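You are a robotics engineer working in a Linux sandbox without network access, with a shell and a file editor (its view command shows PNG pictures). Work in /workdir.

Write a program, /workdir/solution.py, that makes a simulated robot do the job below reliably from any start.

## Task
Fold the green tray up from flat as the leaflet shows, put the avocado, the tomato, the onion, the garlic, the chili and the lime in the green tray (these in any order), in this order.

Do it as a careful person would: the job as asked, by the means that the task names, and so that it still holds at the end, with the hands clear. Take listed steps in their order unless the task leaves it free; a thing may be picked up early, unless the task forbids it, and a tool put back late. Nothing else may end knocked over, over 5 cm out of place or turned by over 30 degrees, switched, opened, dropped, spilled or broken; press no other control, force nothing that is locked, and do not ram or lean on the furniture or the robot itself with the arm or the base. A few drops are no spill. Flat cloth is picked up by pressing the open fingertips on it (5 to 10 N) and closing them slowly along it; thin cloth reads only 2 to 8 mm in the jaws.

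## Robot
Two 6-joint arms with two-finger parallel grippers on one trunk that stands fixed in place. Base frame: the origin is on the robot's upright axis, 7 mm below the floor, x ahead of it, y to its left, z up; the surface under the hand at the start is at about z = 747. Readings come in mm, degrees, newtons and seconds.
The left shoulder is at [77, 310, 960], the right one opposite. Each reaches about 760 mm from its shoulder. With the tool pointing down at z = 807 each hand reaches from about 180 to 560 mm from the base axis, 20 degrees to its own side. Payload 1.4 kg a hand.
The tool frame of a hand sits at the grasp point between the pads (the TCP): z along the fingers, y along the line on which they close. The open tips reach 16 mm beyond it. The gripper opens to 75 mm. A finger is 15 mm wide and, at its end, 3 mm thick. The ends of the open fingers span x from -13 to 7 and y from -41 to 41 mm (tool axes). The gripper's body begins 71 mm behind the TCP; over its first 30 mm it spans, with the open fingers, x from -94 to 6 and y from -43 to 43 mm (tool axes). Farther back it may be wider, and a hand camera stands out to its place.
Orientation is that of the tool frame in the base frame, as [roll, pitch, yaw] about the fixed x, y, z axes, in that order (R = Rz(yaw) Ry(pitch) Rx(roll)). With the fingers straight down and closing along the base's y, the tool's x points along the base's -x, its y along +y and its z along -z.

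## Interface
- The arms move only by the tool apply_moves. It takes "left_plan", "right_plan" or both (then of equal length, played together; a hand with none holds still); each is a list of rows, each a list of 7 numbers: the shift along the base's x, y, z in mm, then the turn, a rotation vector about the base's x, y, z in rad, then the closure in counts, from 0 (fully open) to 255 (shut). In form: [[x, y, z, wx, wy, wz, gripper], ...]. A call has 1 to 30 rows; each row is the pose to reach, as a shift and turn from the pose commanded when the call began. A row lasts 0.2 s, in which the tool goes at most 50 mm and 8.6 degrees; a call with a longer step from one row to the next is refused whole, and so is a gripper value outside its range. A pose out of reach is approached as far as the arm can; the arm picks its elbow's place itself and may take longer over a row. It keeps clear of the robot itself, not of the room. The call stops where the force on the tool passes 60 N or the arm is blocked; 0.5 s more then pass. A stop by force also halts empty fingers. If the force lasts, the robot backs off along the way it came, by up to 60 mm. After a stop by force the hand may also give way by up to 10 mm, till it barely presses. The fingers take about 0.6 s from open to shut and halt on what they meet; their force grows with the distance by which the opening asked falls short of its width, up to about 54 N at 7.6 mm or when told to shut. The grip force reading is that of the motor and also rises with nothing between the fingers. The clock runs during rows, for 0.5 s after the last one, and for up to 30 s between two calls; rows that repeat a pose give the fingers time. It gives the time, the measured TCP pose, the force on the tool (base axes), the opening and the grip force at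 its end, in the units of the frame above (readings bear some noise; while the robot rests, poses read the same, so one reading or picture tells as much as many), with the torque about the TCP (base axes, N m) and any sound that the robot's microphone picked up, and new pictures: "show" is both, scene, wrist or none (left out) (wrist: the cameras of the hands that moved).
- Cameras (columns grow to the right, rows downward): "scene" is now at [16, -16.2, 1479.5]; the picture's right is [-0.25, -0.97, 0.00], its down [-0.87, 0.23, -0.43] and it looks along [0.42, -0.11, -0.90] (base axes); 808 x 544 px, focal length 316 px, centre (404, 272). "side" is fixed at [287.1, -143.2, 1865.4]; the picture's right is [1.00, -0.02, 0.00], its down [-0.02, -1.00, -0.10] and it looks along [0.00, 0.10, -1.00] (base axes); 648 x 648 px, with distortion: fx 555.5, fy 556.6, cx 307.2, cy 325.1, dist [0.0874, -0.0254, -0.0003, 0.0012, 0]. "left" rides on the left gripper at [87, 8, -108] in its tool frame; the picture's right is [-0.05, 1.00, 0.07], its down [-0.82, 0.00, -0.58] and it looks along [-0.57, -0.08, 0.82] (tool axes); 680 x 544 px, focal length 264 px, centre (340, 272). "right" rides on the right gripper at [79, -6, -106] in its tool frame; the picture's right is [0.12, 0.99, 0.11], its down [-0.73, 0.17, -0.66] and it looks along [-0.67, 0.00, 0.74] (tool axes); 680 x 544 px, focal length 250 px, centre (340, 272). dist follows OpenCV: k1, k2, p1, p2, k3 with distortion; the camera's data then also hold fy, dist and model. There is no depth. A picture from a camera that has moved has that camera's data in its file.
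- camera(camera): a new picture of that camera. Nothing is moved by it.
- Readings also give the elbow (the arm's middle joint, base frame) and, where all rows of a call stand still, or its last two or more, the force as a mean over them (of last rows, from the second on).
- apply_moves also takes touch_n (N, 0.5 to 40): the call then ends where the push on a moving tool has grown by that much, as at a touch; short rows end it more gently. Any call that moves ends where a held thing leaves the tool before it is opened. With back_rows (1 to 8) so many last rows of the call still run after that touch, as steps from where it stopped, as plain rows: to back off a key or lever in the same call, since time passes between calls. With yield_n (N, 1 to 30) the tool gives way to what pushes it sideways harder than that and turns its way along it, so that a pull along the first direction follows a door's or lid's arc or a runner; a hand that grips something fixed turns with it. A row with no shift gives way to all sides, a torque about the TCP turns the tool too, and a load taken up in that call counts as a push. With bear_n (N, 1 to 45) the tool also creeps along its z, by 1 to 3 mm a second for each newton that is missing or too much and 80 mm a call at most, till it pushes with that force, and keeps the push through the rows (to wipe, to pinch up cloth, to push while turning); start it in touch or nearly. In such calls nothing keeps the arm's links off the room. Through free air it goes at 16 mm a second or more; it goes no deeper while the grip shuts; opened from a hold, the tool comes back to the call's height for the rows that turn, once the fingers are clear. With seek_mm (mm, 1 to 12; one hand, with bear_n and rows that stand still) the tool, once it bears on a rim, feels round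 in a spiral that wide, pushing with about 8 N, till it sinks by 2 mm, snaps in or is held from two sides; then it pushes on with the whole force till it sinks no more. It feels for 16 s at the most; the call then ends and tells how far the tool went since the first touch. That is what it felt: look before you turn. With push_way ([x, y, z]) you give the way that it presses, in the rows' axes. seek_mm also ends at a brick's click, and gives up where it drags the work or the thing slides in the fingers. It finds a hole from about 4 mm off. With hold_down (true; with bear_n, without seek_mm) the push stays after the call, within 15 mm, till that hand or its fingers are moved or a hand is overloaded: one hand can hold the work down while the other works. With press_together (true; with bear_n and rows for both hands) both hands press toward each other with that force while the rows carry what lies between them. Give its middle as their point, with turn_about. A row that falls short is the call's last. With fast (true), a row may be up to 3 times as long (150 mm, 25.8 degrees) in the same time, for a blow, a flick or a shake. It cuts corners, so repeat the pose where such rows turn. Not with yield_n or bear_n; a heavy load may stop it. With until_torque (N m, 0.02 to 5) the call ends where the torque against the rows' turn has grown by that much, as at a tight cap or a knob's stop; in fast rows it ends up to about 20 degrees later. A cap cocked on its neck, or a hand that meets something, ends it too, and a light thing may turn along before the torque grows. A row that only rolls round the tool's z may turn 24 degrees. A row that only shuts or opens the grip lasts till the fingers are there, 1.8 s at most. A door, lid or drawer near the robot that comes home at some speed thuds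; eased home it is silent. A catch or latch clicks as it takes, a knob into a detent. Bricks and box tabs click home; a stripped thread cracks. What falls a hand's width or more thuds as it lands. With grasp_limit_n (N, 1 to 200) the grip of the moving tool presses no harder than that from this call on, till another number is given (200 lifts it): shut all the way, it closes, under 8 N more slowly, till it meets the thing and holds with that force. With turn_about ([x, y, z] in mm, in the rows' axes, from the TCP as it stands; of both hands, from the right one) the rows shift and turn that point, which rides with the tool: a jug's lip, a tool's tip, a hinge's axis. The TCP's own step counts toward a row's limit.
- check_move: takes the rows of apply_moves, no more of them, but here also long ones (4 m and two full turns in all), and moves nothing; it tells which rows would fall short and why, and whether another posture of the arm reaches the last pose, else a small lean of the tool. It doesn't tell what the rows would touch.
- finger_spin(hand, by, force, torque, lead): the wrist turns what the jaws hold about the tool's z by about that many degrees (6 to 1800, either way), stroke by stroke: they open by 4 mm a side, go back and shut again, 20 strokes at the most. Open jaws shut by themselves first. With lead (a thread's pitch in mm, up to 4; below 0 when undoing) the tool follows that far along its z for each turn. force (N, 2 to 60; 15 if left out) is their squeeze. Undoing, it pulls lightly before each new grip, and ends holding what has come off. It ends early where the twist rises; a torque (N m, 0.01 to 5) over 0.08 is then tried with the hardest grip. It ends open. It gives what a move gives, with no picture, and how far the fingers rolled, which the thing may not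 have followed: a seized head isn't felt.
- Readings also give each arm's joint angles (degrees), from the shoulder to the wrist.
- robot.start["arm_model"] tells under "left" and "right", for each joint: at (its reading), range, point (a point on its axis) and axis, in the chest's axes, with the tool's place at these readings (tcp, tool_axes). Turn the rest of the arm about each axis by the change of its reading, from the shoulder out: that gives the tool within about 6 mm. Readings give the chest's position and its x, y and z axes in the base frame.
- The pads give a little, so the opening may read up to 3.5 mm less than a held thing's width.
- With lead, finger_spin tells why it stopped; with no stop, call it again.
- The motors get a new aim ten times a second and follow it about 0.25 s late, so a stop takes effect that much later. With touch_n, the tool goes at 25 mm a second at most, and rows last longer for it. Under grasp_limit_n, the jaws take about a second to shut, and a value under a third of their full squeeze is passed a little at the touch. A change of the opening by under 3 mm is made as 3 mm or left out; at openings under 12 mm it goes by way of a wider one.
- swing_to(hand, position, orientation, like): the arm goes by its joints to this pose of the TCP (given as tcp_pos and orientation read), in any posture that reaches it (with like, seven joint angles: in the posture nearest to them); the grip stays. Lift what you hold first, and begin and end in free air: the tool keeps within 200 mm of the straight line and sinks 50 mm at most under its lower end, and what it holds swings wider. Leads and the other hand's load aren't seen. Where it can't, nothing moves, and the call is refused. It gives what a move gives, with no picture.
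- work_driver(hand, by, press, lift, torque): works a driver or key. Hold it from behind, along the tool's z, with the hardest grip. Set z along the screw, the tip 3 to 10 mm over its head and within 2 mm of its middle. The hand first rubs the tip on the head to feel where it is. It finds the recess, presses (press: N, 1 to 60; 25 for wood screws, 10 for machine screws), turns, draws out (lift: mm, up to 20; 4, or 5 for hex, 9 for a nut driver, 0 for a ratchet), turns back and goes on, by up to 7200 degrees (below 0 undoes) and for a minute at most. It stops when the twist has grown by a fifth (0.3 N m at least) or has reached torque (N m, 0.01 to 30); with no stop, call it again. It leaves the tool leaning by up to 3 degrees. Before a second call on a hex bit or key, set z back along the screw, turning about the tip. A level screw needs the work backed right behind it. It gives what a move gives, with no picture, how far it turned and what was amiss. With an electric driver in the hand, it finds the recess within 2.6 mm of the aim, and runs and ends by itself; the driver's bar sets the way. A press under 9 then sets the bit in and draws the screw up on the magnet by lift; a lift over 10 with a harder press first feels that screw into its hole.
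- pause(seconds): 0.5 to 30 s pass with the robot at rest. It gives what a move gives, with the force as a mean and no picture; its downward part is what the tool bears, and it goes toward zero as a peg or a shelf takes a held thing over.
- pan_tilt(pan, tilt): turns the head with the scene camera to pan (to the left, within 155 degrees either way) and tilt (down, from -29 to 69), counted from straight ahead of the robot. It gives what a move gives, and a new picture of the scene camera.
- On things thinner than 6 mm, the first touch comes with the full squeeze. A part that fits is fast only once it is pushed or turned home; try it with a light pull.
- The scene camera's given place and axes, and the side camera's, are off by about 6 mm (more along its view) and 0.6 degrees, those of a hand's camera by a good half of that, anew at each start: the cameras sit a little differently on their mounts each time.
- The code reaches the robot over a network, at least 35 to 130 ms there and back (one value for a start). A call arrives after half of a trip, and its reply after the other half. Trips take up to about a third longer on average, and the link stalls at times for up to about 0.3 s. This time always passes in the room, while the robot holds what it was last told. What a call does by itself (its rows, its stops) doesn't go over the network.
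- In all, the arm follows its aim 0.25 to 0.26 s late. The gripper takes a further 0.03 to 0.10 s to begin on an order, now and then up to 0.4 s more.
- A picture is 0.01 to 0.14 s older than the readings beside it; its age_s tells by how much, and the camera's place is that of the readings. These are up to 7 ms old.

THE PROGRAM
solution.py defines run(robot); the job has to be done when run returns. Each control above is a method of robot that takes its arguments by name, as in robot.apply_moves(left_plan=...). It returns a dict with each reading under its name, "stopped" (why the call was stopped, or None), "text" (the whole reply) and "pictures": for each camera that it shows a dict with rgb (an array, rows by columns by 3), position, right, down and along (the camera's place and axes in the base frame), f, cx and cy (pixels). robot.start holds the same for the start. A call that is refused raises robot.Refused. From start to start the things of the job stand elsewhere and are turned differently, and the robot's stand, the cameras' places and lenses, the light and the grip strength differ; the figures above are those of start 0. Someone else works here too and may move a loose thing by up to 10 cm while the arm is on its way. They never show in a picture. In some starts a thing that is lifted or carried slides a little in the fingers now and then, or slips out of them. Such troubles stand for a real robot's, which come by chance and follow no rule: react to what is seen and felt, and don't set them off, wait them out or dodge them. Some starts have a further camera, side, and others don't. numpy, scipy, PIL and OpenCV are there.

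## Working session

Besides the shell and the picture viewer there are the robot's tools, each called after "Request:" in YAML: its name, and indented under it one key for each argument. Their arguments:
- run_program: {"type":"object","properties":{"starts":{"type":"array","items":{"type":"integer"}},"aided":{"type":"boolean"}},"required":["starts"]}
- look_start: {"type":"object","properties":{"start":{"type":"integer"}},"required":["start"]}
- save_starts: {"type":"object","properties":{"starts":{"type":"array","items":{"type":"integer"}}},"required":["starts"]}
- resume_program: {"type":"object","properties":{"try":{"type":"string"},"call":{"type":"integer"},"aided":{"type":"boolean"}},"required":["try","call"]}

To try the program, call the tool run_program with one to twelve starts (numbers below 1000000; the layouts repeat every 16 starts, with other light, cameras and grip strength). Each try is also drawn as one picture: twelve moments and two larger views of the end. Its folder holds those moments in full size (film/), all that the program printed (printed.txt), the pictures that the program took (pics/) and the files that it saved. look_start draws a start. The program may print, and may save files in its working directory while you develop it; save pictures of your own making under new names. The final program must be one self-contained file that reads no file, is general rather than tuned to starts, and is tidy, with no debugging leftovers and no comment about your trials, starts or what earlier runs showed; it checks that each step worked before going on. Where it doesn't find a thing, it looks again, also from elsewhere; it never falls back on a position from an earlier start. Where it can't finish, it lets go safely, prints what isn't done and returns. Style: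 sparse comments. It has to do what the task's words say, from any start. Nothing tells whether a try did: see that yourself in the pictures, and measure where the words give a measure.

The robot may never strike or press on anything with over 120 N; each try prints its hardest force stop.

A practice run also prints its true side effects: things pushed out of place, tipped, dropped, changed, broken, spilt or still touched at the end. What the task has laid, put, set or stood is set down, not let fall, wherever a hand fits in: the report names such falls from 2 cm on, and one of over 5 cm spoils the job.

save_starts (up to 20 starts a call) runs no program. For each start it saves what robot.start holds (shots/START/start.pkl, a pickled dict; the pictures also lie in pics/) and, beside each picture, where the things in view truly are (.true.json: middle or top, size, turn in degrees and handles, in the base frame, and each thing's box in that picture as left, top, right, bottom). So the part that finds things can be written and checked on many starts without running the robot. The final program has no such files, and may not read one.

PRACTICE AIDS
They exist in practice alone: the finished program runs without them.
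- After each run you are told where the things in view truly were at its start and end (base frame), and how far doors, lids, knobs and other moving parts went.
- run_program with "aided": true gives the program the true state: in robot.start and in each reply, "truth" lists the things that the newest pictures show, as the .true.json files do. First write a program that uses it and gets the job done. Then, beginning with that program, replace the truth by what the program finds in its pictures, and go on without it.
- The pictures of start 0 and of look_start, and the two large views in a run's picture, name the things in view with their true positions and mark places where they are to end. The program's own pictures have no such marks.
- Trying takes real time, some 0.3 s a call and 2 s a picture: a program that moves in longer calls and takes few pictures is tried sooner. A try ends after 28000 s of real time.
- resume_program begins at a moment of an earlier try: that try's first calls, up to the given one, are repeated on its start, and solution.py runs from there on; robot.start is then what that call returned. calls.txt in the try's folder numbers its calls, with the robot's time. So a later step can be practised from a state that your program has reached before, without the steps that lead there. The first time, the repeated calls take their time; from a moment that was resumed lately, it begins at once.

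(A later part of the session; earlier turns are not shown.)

```bash
cd /workdir && ls && wc -l src/*.py && diff -r src src_114 && echo same; python3 -m pyflakes src/*.py 2>&1 | head -5; cat src/*.py > /tmp/all.py; python3 -m pyflakes /tmp/all.py; awk 'length>120' /tmp/all.py | wc -l
```

```text
dev
pics
runs
shots
solution.py
src
src_092
src_097
src_114
start0
view
   94 src/00_geom.py
   73 src/10_arm.py
   81 src/20_card.py
  316 src/30_est.py
  209 src/40_motion.py
  273 src/50_scene.py
  134 src/55_slide.py
  312 src/60_fold.py
  339 src/70_pick.py
   13 src/90_run.py
 1844 total
same
python3.13: No module named pyflakes
69
python3.13: No module named pyflakes
```

```bash
cd /workdir && cat src/00_geom.py src/10_arm.py src/20_card.py
```

```text
"""Folds the green tray as the leaflet shows and packs the six vegetables into it. Units: mm, degrees, N."""
import itertools
import re
from collections import namedtuple

import cv2
import numpy as np
from scipy.ndimage import grey_erosion, uniform_filter1d
from scipy.optimize import least_squares
from scipy.spatial import ConvexHull
from scipy.spatial.transform import Rotation

HANDS = ('left', 'right')
SIDE = {'left': 1, 'right': -1}
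X, Y, Z = np.eye(3)
DOWN = np.diag([-1., 1., -1.])
RAD = np.pi / 180


class Failed(Exception):
    pass


# ---------------------------------------------------------------- geometry

def sin(a):
    return np.sin(np.radians(a))


def cos(a):
    return np.cos(np.radians(a))


def norm(v):
    return np.linalg.norm(v, axis=-1)


def unit(v):
    return np.asarray(v, float) / (norm(v)[..., None] + 1e-12)


def dot(a, b):
    return np.sum(a * b, axis=-1)


def turn(rotvec):
    return cv2.Rodrigues(np.radians(np.asarray(rotvec, float)))[0]


def turn_of(R):
    return np.degrees(Rotation.from_matrix(R).as_rotvec())


def heading(v):
    return np.arctan2(v[1], v[0]) / RAD


def angle_between(R, S):
    return np.arccos(np.clip((np.sum(R * S) - 1) / 2, -1, 1)) / RAD


def box(xs, ys, zs):
    return [(x, y, z) for x in xs for y in ys for z in zs]


BALL = unit(np.array([v for v in box(*[range(-2, 3)] * 3) if max(map(abs, v)) == 2]))


class Solid:
    """A convex body."""

    def __init__(self, points, planes=None):
        self.points = np.array(points, float)
        self.planes = np.unique(ConvexHull(points).equations.round(5), axis=0) if planes is None else planes

    def placed(self, p, R):
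        normals = self.planes[:, :3] @ R.T
        return Solid(self.points @ R.T + p, np.c_[normals, self.planes[:, 3] - normals @ p])

    def entry(self, origin, rays, grow=0.):
        """Where each ray enters the body, in ray lengths; inf for a miss."""
        slope = rays @ self.planes[:, :3].T + 1e-9
        t = (grow - self.planes[:, :3] @ origin - self.planes[:, 3]) / slope
        near = np.where(slope < 0, t, 0).max(-1)
        return np.where(np.maximum(near, 0) < np.where(slope > 0, t, np.inf).min(-1), near, np.inf)

    def gap(self, points):
        return (points @ self.planes[:, :3].T + self.planes[:, 3]).max(-1)


def first_hit(solids, origin, rays, grow=0.):
    return np.min([s.entry(origin, rays, grow) for s in solids], axis=0)


# ---------------------------------------------------------------- arms

JOINT_RANGE = np.array([[-148, 173], [-88, 118], [14, 175], [-88, 88], [2, 178], [-118, 118]], float)
SERVO_GIVE = np.array([.16, .14, .17, 4., 4.1, 6.])  # degrees per N m
CHEST = np.array([0, 0, 960.])
UPPER_ARM, FOREARM, WRIST, ELBOW_BEND = 264., 252.3, 74., 13.76
TCP_FROM_WRIST = np.array([44.5, 0, 166.3])
FINGER = {s: Solid(box((-5, 6), (0, 3 * s), [16]) + box((-72, 6), (0, 25 * s), [-62])) for s in (1, -1)}
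PALM = Solid(box((-94, 6), (-43, 43), (-62, -104)))
CUFF = Solid(box((-78, -10), (-34, 34), (-104, -235)))
CAMERA = Solid(box((55, 110), (-30, 30), (-95, -140)))
LENS = Solid(np.vstack([12 * BALL, box([-85], (-12, 12), (-30, -55))]))  # with its bracket, from the camera's place


def forward(hand, q):
    """Tool place and axes, and a point and the axis of each joint."""
    s = SIDE[hand]
    out = np.array([cos(q[0]), -s * sin(q[0]), 0])
    across = np.array([-out[1], out[0], 0])
    pitch = q[1] + q[2] + q[3]
    upper, fore, wrist, pivot = (out * sin(a) + Z * cos(a) for a in (q[1], q[1] + q[2] - ELBOW_BEND, pitch, pitch - 90))
    points = np.cumsum([CHEST + [60, 300 * s, 0], 20 * out, UPPER_ARM * upper, FOREARM * fore, WRIST * wrist, 0 * Z], 0)
    z = wrist * sin(q[4]) - s * across * cos(q[4])
    R = np.column_stack([-pivot, np.cross(pivot, z), z]) @ turn(-s * q[5] * Z)
    return points[5] + R @ TCP_FROM_WRIST, R, points, np.array([-s * Z, across, across, across, s * pivot, -s * z])


def inverse(hand, p, R):
    s = SIDE[hand]
    w = p - R @ TCP_FROM_WRIST - CHEST - [60, 300 * s, 0]
    out = unit([w[0], w[1], 0])
    z = R[:, 2]
    pitch = np.arctan2(z @ out, z[2]) % (2 * np.pi)
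    r, h = w @ out - WRIST * np.sin(pitch) - 20, w[2] - WRIST * np.cos(pitch)
    c = (r * r + h * h - UPPER_ARM ** 2 - FOREARM ** 2) / (2 * UPPER_ARM * FOREARM)
    bend = np.arccos(np.clip(c, -1, 1))
    shoulder = np.arctan2(r, h) - np.arctan2(FOREARM * np.sin(bend), UPPER_ARM + FOREARM * np.cos(bend))
    elbow = bend + ELBOW_BEND * RAD
    pivot = np.sin(pitch) * Z - np.cos(pitch) * out
    return np.degrees([-s * np.arctan2(out[1], out[0]), shoulder, elbow, pitch - shoulder - elbow,
                       np.pi / 2 + s * np.arcsin(z[1] * out[0] - z[0] * out[1]),
                       s * np.arctan2(-R[:, 1] @ pivot, -R[:, 0] @ pivot)])


def slack(q):
    return np.minimum(q - JOINT_RANGE[:, 0], JOINT_RANGE[:, 1] - q).min()


def torques(hand, q, force, moment):
    """Joint torques from the arm's own weight, and from a wrench at the tool."""
    p, R, points, axes = forward(hand, q)
    masses = ((1.3, points[1:3].mean(0), 2), (1., points[2:4].mean(0), 3), (.45, points[3], 3), (.4, points[4], 4),
              (.8, p - 106 * R[:, 2], 6))
    sink = np.cross(axes, Z)
    weight = sum(9.81 * m * dot(sink, c - points) * (np.arange(6) < n) for m, c, n in masses)
    return weight / 1000, dot(axes, np.cross(p - points, force)) / 1000 + axes @ moment


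def hand_solids(p, R, width):
    return [FINGER[s].placed(p + s * width / 2 * R[:, 1], R) for s in (1, -1)] + [b.placed(p, R) for b in (PALM, CUFF, CAMERA)]


def link_solids(hand, q):
    points = forward(hand, q)[2]
    ball = 42 * unit(np.array(box((-1, 1), (-1, 1), (-1, 1)) + [X, Y, Z, -X, -Y, -Z]))
    return [Solid(np.vstack([a + ball, b + ball])) for a, b in zip(points[1:4], points[2:5])]


def read_pose(reading, hand):
    return (np.array(reading[hand + '_tcp_pos'], float),
            Rotation.from_euler('xyz', reading[hand + '_orientation'], degrees=True).as_matrix())


# ---------------------------------------------------------------- the card
# Tray frame: x towards the back wall, y along the tray to the left, z up from the table.

CARD = 3.
HALF_WIDTH, HALF_LENGTH, EAR_ROOT, WALL, RIM, INNER = 86.5, 133.3, 130., 53.3, 6.8, 50.2
FLAP = WALL + RIM + INNER
SLOT = np.array([46.3, 126.5, 0])
INSIDE = np.array([HALF_WIDTH, HALF_LENGTH - RIM]) - CARD / 2


class Panel:
    """A stiff part of the blank, given flat, with samples along its edges (which run anticlockwise)."""

    def __init__(self, parent, pivot, axis, corners, cuts, mirror):
        self.parent, self.pivot, self.axis = parent, np.array([*np.multiply(pivot, mirror), CARD / 2]), axis
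        self.solid = Solid([(*np.multiply(c, mirror), z) for c in corners for z in (0, CARD)])
        rows = []
        for line, flips in cuts:
            for a, b in zip(np.array(line, float), line[1:]):
                d = unit(b - a)
                for t in np.linspace(0, 1, max(5, round(norm(b - a) / 3)) + 1)[1:-1]:
                    rows += [[*(a + t * (b - a)) * m, CARD / 2, d[1] * m[0], -d[0] * m[1], 0] for m in np.multiply(flips, mirror)]
        self.points, self.normals = np.hsplit(np.reshape(rows, (-1, 6)), 2)


def make_panels():
    once, both_x, both_y = [(1, 1)], [(1, 1), (-1, 1)], [(1, 1), (1, -1)]
    edge, top, rim, end = HALF_WIDTH + WALL, HALF_LENGTH + WALL, HALF_LENGTH + WALL + RIM, HALF_LENGTH + FLAP
    slot = [(28.2, 123.8), (28.2, 129.1), (64.3, 129.1), (64.3, 123.8), (28.2, 123.8)]
    ear = [(138, EAR_ROOT), (133.7, 188), (122.2, 211.6), (94, 211.6), (90.7, 207), (90.7, EAR_ROOT)]

    def strip(x0, y0, x1, y1):
        return [(-x0, y0), (x0, y0), (x1, y1), (-x1, y1)]

    panels = {'floor': Panel(None, (0, 0), Z, strip(HALF_WIDTH, -HALF_LENGTH, HALF_WIDTH, HALF_LENGTH),
                             [(slot, both_x + [(1, -1), (-1, -1)])], (1, 1))}
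    for s in (1, -1):
        wall = [(x, y) for x in (HALF_WIDTH, edge) for y in (-EAR_ROOT, EAR_ROOT)]
        panels['wall', s] = Panel('floor', (HALF_WIDTH, 0), -s * Y, wall,
                                  [([(edge, 0), (edge, EAR_ROOT)], both_y), ([(85, EAR_ROOT), (85, 0)], both_y)], (s, 1))
        for t in (1, -1):
            panels['ear', s, t] = Panel(('wall', s), (0, EAR_ROOT), t * X, ear, [(ear, once)], (s, t))
        panels['outer', s] = Panel('floor', (0, HALF_LENGTH), s * X, strip(88, HALF_LENGTH, 88, top),
                                   [([(88.3, HALF_LENGTH + 4), (88.3, top)], both_x), ([(0, 132), (80, 132)], both_x)], (1, s))
        panels['rim', s] = Panel(('outer', s), (0, top), s * X, strip(84.5, top, 84.5, rim),
                                 [([(0, top - 1.5), (80, top - 1.5)], both_x)], (1, s))
        panels['inner', s] = Panel(('rim', s), (0, rim), s * X, strip(84.5, rim, 81.5, end),
                                   [([(84, rim), (81.1, end), (65, end)], both_x), ([(28, end), (0, end)], both_x)], (1, s))
    return panels


PANELS = make_panels()
HINGES = list(PANELS)[1:]


def ancestry(name):
    return [] if name == 'floor' else [name] + ancestry(PANELS[name].parent)


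def pose_panels(origin, axes, angles):
    poses = {'floor': (origin, axes)}
    for name, angle in zip(HINGES, angles):
        panel = PANELS[name]
        p, R = poses[panel.parent]
        folded = R @ turn(angle * panel.axis)
        poses[name] = p + (R - folded) @ panel.pivot, folded
    return poses


def edge_samples(poses, names):
    """Points on the edges, their outward directions, their panels' normals and which hinges carry them."""
    parts = [(PANELS[n].points @ poses[n][1].T + poses[n][0], PANELS[n].normals @ poses[n][1].T,
              np.tile(poses[n][1][:, 2], (len(PANELS[n].points), 1)),
              np.tile([h in ancestry(n) for h in HINGES], (len(PANELS[n].points), 1))) for n in names]
    return [np.vstack(column) for column in zip(*parts)]


def panel_solids(poses, names=PANELS):
    return [PANELS[n].solid.placed(*poses[n]) for n in names]
```

```bash
cd /workdir && cat src/30_est.py
```

```text
# ---------------------------------------------------------------- seeing the tray

def sample(image, uv):
    flat = np.asarray(uv, np.float32).reshape(len(uv), -1, 2)
    return cv2.remap(image, flat, None, cv2.INTER_LINEAR, borderMode=cv2.BORDER_REPLICATE).reshape(uv.shape[:-1] + image.shape[2:])


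class View:
    """A picture, with the readings taken beside it and the best known place of its camera."""

    def __init__(self, name, reading):
        picture = reading['pictures'][name]
        self.name, self.reading = name, reading
        self.rgb = cv2.GaussianBlur(picture['rgb'].astype(np.float32), (0, 0), .7) + 3
        self.colour = np.log(self.rgb) @ np.float32([[1, 0, 0], [-1, -1, 1], [0, 1, 0]])  # redness, blueness, brightness
        self.size = np.array(self.rgb.shape[1::-1])
        self.f, self.centre = picture['f'], np.array([picture['cx'], picture['cy']]) - .5
        axes = np.column_stack([picture['right'], picture['down'], picture['along']])
        self.told = np.array(picture['position'], float), Rotation.from_matrix(axes).as_matrix()
        self.eye, self.axes = self.told
        self.card, self.robot, self.fits = np.array([-.4, -.3, 4.5]), [], False

    def project(self, points):
        d = (points - self.eye) @ self.axes
        return self.centre + self.f * d[..., :2] / np.maximum(d[..., 2:], 1e-3)

    def rays(self, uv):
        return (uv - self.centre) / self.f @ self.axes[:, :2].T + self.axes[:, 2]

    def on_level(self, uv, z):
        rays = self.rays(uv)
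        return self.eye + rays * (z - self.eye[2]) / np.minimum(rays[..., 2:], -1e-3)

    def inside(self, uv, border=4):
        return ((uv > border) & (uv < self.size - 1 - border)).all(-1)

    def shows(self, points):
        return self.inside(self.project(points)) & (first_hit(self.robot, self.eye, points - self.eye, 3) > 1)

    def cover(self, solids, grow):
        """The pixels that show these bodies."""
        uv = np.stack(np.meshgrid(*(np.arange(.5, n, 2) for n in self.size)), -1)
        rays, covered = self.rays(uv), np.zeros(uv.shape[:2], bool)
        for solid in solids:
            corners, depth = self.project(solid.points), ((solid.points - self.eye) @ self.axes[:, 2]).min()
            margin = 3 * grow * self.f / depth if depth > 10 else np.inf
            near = ((uv > corners.min(0) - margin) & (uv < corners.max(0) + margin)).all(-1)
            covered[near] |= np.isfinite(solid.entry(self.eye, rays[near], grow))
        return covered.repeat(2, 0).repeat(2, 1)[:self.size[1], :self.size[0]]

    def find_edges(self, points, outward, normals, slot, card, reach):
        """Looks across each edge sample, as far as reach (px), for where its green face ends."""
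        facing = np.sign(dot(self.eye - points, normals))[:, None] * normals
        points = points + CARD / 2 * facing
        uv = self.project(points)
        across = unit(self.project(points + np.cross(normals, outward)) - uv)[:, ::-1] * [1, -1]
        spread = dot(self.project(points + outward) - uv, across)
        across *= np.sign(spread)[:, None]
        cut = dot(self.project(points - CARD * facing) - uv, across)
        depth = (points - self.eye) @ self.axes[:, 2]
        behind = first_hit(card, self.eye, self.rays(uv + (np.maximum(cut, 0) + 2.5)[:, None] * across)) - depth
        before = first_hit(card, self.eye, self.rays(uv)) - depth
        contrast = (cut > 1) | np.isinf(behind) | slot
        usable = self.shows(points) & (abs(spread) > np.where(slot, .3, .12)) & (before > -3) & (behind > np.where(slot, -12, 12))
        reach = np.broadcast_to(reach, len(uv))
        steps = np.arange(-np.ceil(reach.max()) - 2, np.ceil(reach.max()) + 2.1, .5)
        shift, found = np.zeros(len(uv)), np.zeros(len(uv), bool)
        if usable.any():
            red, green, _ = np.moveaxis(sample(self.rgb, uv[usable, None] + steps[:, None] * across[usable, None]), 2, 0)
            excess = np.maximum(green - np.exp(-self.card[0] - .42) * red, -2)
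            hue = np.log(green / red) + self.card[0]
            by_hue = contrast[usable, None]
            fade = np.minimum(hue[:, :-8] - hue[:, 8:], .45) / .45 * (excess[:, 8:] < .6 * excess[:, :-8])
            shade = np.minimum(abs(np.log(green[:, :-8] / green[:, 8:])) / .3, 1)
            score = np.where(by_hue, fade, shade) * (hue[:, :-8] > -.25)
            score = cv2.blur(score, (5, 1))
            away = abs(steps[4:-4]) / reach[usable, None]
            rows = np.arange(len(score))
            best = (score * (1 - .5 * away ** 2) * (away <= 1)).argmax(1)
            slope = np.where(by_hue, np.maximum(-np.diff(excess), 0), abs(np.diff(green)))
            weights = slope[rows[:, None], best[:, None] + np.arange(8)] ** 2 + 1e-9
            shift[usable] = steps[4 + best] + weights @ np.linspace(-1.75, 1.75, 8) / weights.sum(1)
            found[usable] = score[rows, best] > .4
        return dict(points=points, across=across, hit=uv + shift[:, None] * across, shift=shift,
                    found=found & self.inside(uv + shift[:, None] * across), due=usable & contrast)


class Match:
    """How well a state accounts for the edges in a picture."""

    def __init__(self, x, info, edges):
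        self.x, self.info = x, info
        self.hits, self.misses = edges['found'].sum(), (edges['due'] & ~edges['found']).sum()

    def __gt__(self, other):
        return self.hits - self.misses / 2 > other.hits - other.misses / 2


class Belief:
    """Kalman estimate of the tray's place and fold angles and of the errors in the arms' and cameras' readings."""
    TRAY, FOLD, TRUNK, HEAD, JITTER = (np.arange(a, b) for a, b in ((0, 4), (4, 16), (16, 22), (58, 64), (64, 70)))
    ARM = {'left': np.arange(22, 40), 'right': np.arange(40, 58)}  # joint offsets, joint flex, camera mount

    def __init__(self):
        self.x = np.zeros(70)
        self.x[:3] = 400, 0, 742
        for part in self.ARM.values():
            self.x[part[6:12]] = .08, .08, .08, .45, .45, .5
        arm = [1.5, 1.5, 1.5, 3, 3, 3, .03, .03, .03, .12, .12, .2, 2.5, 2.5, 2.5, .3, .3, .3]
        self.cov = np.diag(np.square([50, 50, 15, 20] + [.05] * 12 + [3, 3, 3, .6, 1, 1.2] + arm * 2 + [6, 6, 9, .9, .6, .6] + [1] * 6))
        self.card, self.finished = {}, False

    def forget(self, part, spread, value=None):
        self.cov[part, :] = self.cov[:, part] = 0
        self.cov[part, part] = np.square(spread)
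        if value is not None:
            self.x[part] = value

    def blur(self, part, spread):
        self.cov[part, part] += np.square(spread)

    def tray(self, x=None):
        x = self.x if x is None else x
        return x[:3].copy(), turn(x[3] * Z)

    def angle(self, *name):
        return self.x[self.FOLD[HINGES.index(name)]]

    def panels(self, x=None):
        x = self.x if x is None else x
        return pose_panels(*self.tray(x), x[self.FOLD])

    def folded(self, name, point):
        """Where a point of the flat blank now is in the tray's frame."""
        p, R = pose_panels(0 * Z, np.eye(3), self.x[self.FOLD])[name]
        return p + R @ point

    def tool(self, hand, reading, x=None):
        """Where the tool truly is."""
        x = self.x if x is None else x
        offset, flex, _ = x[self.ARM[hand]].reshape(3, 6)
        q = inverse(hand, *read_pose(reading, hand))
        force = np.array(reading[hand + '_wrist_force'])
        weight, load = torques(hand, q, force, reading[hand + '_moment'])
        p, R = forward(hand, q + offset + flex * (weight + load * np.clip(norm(force) / 6 - .5, 0, 1)))[:2]
        lean = turn(x[self.TRUNK[3:]])
        return CHEST + x[self.TRUNK[:3]] + lean @ (p - CHEST), lean @ R

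    def joints_for(self, hand, p, R, push=0 * Z, point=0 * Z):
        """The joint command that brings the tool truly to a pose while a point of it pushes with a force."""
        offset, flex, _ = self.x[self.ARM[hand]].reshape(3, 6)
        lean = turn(self.x[self.TRUNK[3:]])
        q = inverse(hand, CHEST + lean.T @ (p - CHEST - self.x[self.TRUNK[:3]]), lean.T @ R)
        weight, load = torques(hand, q, -push, np.cross(R @ point, -push) / 1000)
        command = q - offset - flex * (weight + load) - SERVO_GIVE * load
        return command, min(slack(command), q[2] - JOINT_RANGE[2, 0])

    def camera(self, view, x):
        eye, axes = view.told
        if view.name in HANDS:
            (p0, R0), (p, R) = read_pose(view.reading, view.name), self.tool(view.name, view.reading, x)
            mount = x[self.ARM[view.name][12:]]
            eye, axes = p + R @ (R0.T @ (eye - p0) + mount[:3]), R @ turn(mount[3:]) @ R0.T @ axes
        else:
            eye, axes = eye + axes @ x[self.HEAD[:3]], axes @ turn(x[self.HEAD[3:]])
        return eye + x[self.JITTER[:3]], turn(x[self.JITTER[3:]]) @ axes

    def place(self, view):
        """Gives a new picture its camera's place and the robot's parts that may hide things in it."""
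        load = norm(view.reading[view.name + '_wrist_force']) if view.name in HANDS else 0
        self.forget(self.JITTER, np.repeat([.9, .22], 3) * max(1 + 2 * self.finished, load / 8), 0)
        view.eye, view.axes = self.camera(view, self.x)
        view.robot = []
        for hand in HANDS:
            view.robot += hand_solids(*self.tool(hand, view.reading), view.reading[hand + '_grip_width'])[:4 + (hand != view.name)]
            if hand != view.name:
                view.robot += link_solids(hand, inverse(hand, *read_pose(view.reading, hand)))
        view.card = self.card.get(view.name, view.card)
        return view

    def camera_slopes(self, view, x):
        parts = np.r_[self.TRUNK, self.ARM[view.name]] if view.name in HANDS else self.HEAD
        eye, axes = self.camera(view, x)
        slopes = np.zeros((6, len(x)))
        for i in np.r_[parts, self.JITTER]:
            moved, turned = self.camera(view, x + .01 * (np.arange(len(x)) == i))
            spin = turned @ axes.T
            slopes[:, i] = np.r_[moved - eye, spin[2, 1], spin[0, 2], spin[1, 0]] / .01
        return slopes

    def fit(self, view, names, reaches, start):
        """Fits the named panels' edges to the picture, from coarse to fine."""
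        x, prior = start.copy(), np.linalg.inv(self.cov)
        slopes = self.camera_slopes(view, x)
        for reach in reaches:
            view.eye, view.axes = self.camera(view, x)
            if reach == 4:
                slopes = self.camera_slopes(view, x)
            poses = self.panels(x)
            points, outward, normals, carried = edge_samples(poses, names)
            seen = view.find_edges(points, outward, normals, ~(carried.any(1) | self.finished), panel_solids(poses), reach)
            ok = seen['found']
            points, across, miss = seen['points'][ok], seen['across'][ok], seen['shift'][ok]
            local = (points - view.eye) @ view.axes
            pull = np.c_[across, -dot(across, local[:, :2]) / local[:, 2]] * view.f / local[:, 2:] @ view.axes.T
            J = -np.c_[pull, np.cross(points - view.eye, pull)] @ slopes
            J[:, self.TRAY] = np.c_[pull, np.cross(points - x[:3], pull)[:, 2] * RAD]
            for i, name in enumerate(HINGES):
                (p, R), panel = poses[name], PANELS[name]
                J[:, self.FOLD[i]] = np.cross(points - p - R @ panel.pivot, pull) @ R @ panel.axis * RAD * carried[ok, i]
            noise = np.hypot(1.2, 1.2 * view.f / local[:, 2])
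            plausible = abs(miss + J @ (x - self.x)) < 4 * np.sqrt(dot(J @ self.cov, J)) + noise
            step = np.zeros(len(x))
            for share in (.5, .3, .2, .15):
                scale = np.maximum(share * reach, noise / 2.5)
                weights = plausible / (1 + ((miss - J @ step) / scale) ** 2) ** 2 / (2.5 * scale) ** 2
                info = prior + J.T @ (J * weights[:, None])
                step = np.linalg.solve(info, J.T @ (weights * miss) + prior @ (self.x - x))
            x += step
        seen['found'][np.flatnonzero(ok)] = abs(miss - J @ step) < noise
        return Match(x, info, seen)

    def sweep(self, view, name, angles, names):
        """How well the named panels' edges show in the picture at each angle of a hinge."""
        x, i = self.x.copy(), self.FOLD[HINGES.index(name)]
        poses = self.panels(x)
        fixed = panel_solids(poses, [n for n in PANELS if name not in ancestry(n)])
        (p, R), panel = poses[name], PANELS[name]
        pivot = p + R @ panel.pivot
        turns = np.array([turn((a - x[i]) * R @ panel.axis) for a in angles])
        points, outward, normals, _ = edge_samples(poses, names)
        points, outward, normals = (np.einsum('aij,nj->ani', turns, v[::2]).reshape(-1, 3) for v in (points - pivot, outward, normals))
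        seen = view.find_edges(points + pivot, outward, normals, False, fixed, 4)
        score = np.where(seen['found'], 1.4 * np.exp(-(seen['shift'] / 3) ** 2) - .4, -.4 * seen['due'])
        return score.reshape(len(angles), -1).sum(1)

    def guesses(self, view, ranges):
        """The likeliest sets of angles for the hinges that have been moved."""
        if not ranges:
            return [(0, self.x.copy())]
        name, *rest = sorted(ranges, key=HINGES.index)
        angles = np.arange(ranges[name][0], ranges[name][1] + 1, 1.)
        names = [n for n in HINGES if name in ancestry(n) and not set(ancestry(n)) & set(rest)]
        score = self.sweep(view, name, angles, names) - 2 * ((angles - angles.mean()) / len(angles)) ** 2
        i, found = self.FOLD[HINGES.index(name)], []
        for _ in range(2):
            best = score.argmax()
            self.x[i] = angles[best]
            found += [(score[best] + s, x) for s, x in self.guesses(view, {n: ranges[n] for n in rest})]
            top, score[abs(angles - angles[best]) < 6] = score[best], -np.inf
            if score.max() < .6 * top:
                break
        return sorted(found, key=lambda f: -f[0])[:3]

    def observe(self, part, slopes, miss, noise):
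        J = np.zeros((len(miss), len(self.x)))
        J[:, part] = slopes
        gain = self.cov @ J.T @ np.linalg.inv(J @ self.cov @ J.T + noise ** 2 * np.eye(len(miss)))
        self.x = self.x + gain @ miss
        self.cov = self.cov - gain @ J @ self.cov
        self.cov = (self.cov + self.cov.T) / 2

    def sight_fingertips(self, view):
        """The shut fingertips, seen against the card, tell how the camera sits on the hand."""
        self.place(view)
        p, R = self.tool(view.name, view.reading)
        tip = p + R @ [6, 0, 16]
        uv = view.project(tip)
        up = unit(uv - view.project(tip - R[:, 2]))
        side = np.array([-up[1], up[0]])
        steps = np.arange(-16, 16.1, .25)
        red, green, _ = np.moveaxis(sample(view.rgb, uv + steps[:, None, None] * up + steps[:, None] * side), 2, 0)
        excess = green - np.exp(-view.card[0] - .42) * red
        finger = excess < .55 * np.median(excess[-12:])
        rows = np.flatnonzero(finger.sum(1) < 10)
        if len(rows) and 16 < rows[0] < len(steps) - 16 and finger[rows[0] + 6:].mean() < .01:
            end = np.flatnonzero(finger[rows[0] - 8])
            if 18 < len(end) < 48 and np.ptp(end) < 48:
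                slopes = np.array([view.project(tip - axis) - uv for axis in R.T]).T
                self.observe(self.ARM[view.name][12:15], slopes, steps[rows[0]] * up + steps[end].mean() * side, .8)

    def update(self, view, shift=.5, ranges=None):
        """Takes in a picture. shift: how far the tray may have slid; ranges: the spans that moved hinges may lie in."""
        ranges = ranges or {}
        self.blur(self.TRAY, [shift, shift, .02, shift / 3])
        self.blur(self.FOLD, np.where(abs(self.x[self.FOLD]) > 3, 1.5, .1))
        if self.finished:
            self.forget(self.FOLD, .7, 90)
        for name, (low, high) in ranges.items():
            self.forget(self.FOLD[HINGES.index(name)], high - low, (low + high) / 2)
        self.place(view)
        origin, axes = self.tray()
        floor = origin + np.array(box(range(-70, 71, 10), range(-110, 111, 10), [CARD])) @ axes.T
        colours = sample(view.colour, view.project(floor))[view.shows(floor)]
        if len(colours) > 30 and np.percentile(colours[:, 0], 40) < -.2:
            view.card = self.card[view.name] = np.percentile(colours, 40, axis=0)
        swept = {name: span for name, span in ranges.items() if np.ptp(span) > 30}
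        reaches, still = (40, 25, 14, 8, 4, 3), [n for n in PANELS if not set(ancestry(n)) & set(swept)]
        fits = []
        for offset in itertools.product((0, 22, -22), repeat=2):
            fits.append(self.fit(view, still, reaches, self.x + np.pad(offset, (0, len(self.x) - 2))))
            if fits[-1].hits > max(60, 4 * fits[-1].misses):
                break
        best = max(fits)
        if swept:
            before, self.x = self.x, best.x
            starts = self.guesses(view, swept)
            self.x = before
            best = max(self.fit(view, PANELS, reaches[2:], start) for _, start in starts)
        view.fits = best.hits > max(60, 1.5 * best.misses)
        if view.fits:
            self.x, self.cov = best.x, np.linalg.inv(best.info)
        view.eye, view.axes = self.camera(view, self.x)
        return view.fits
```

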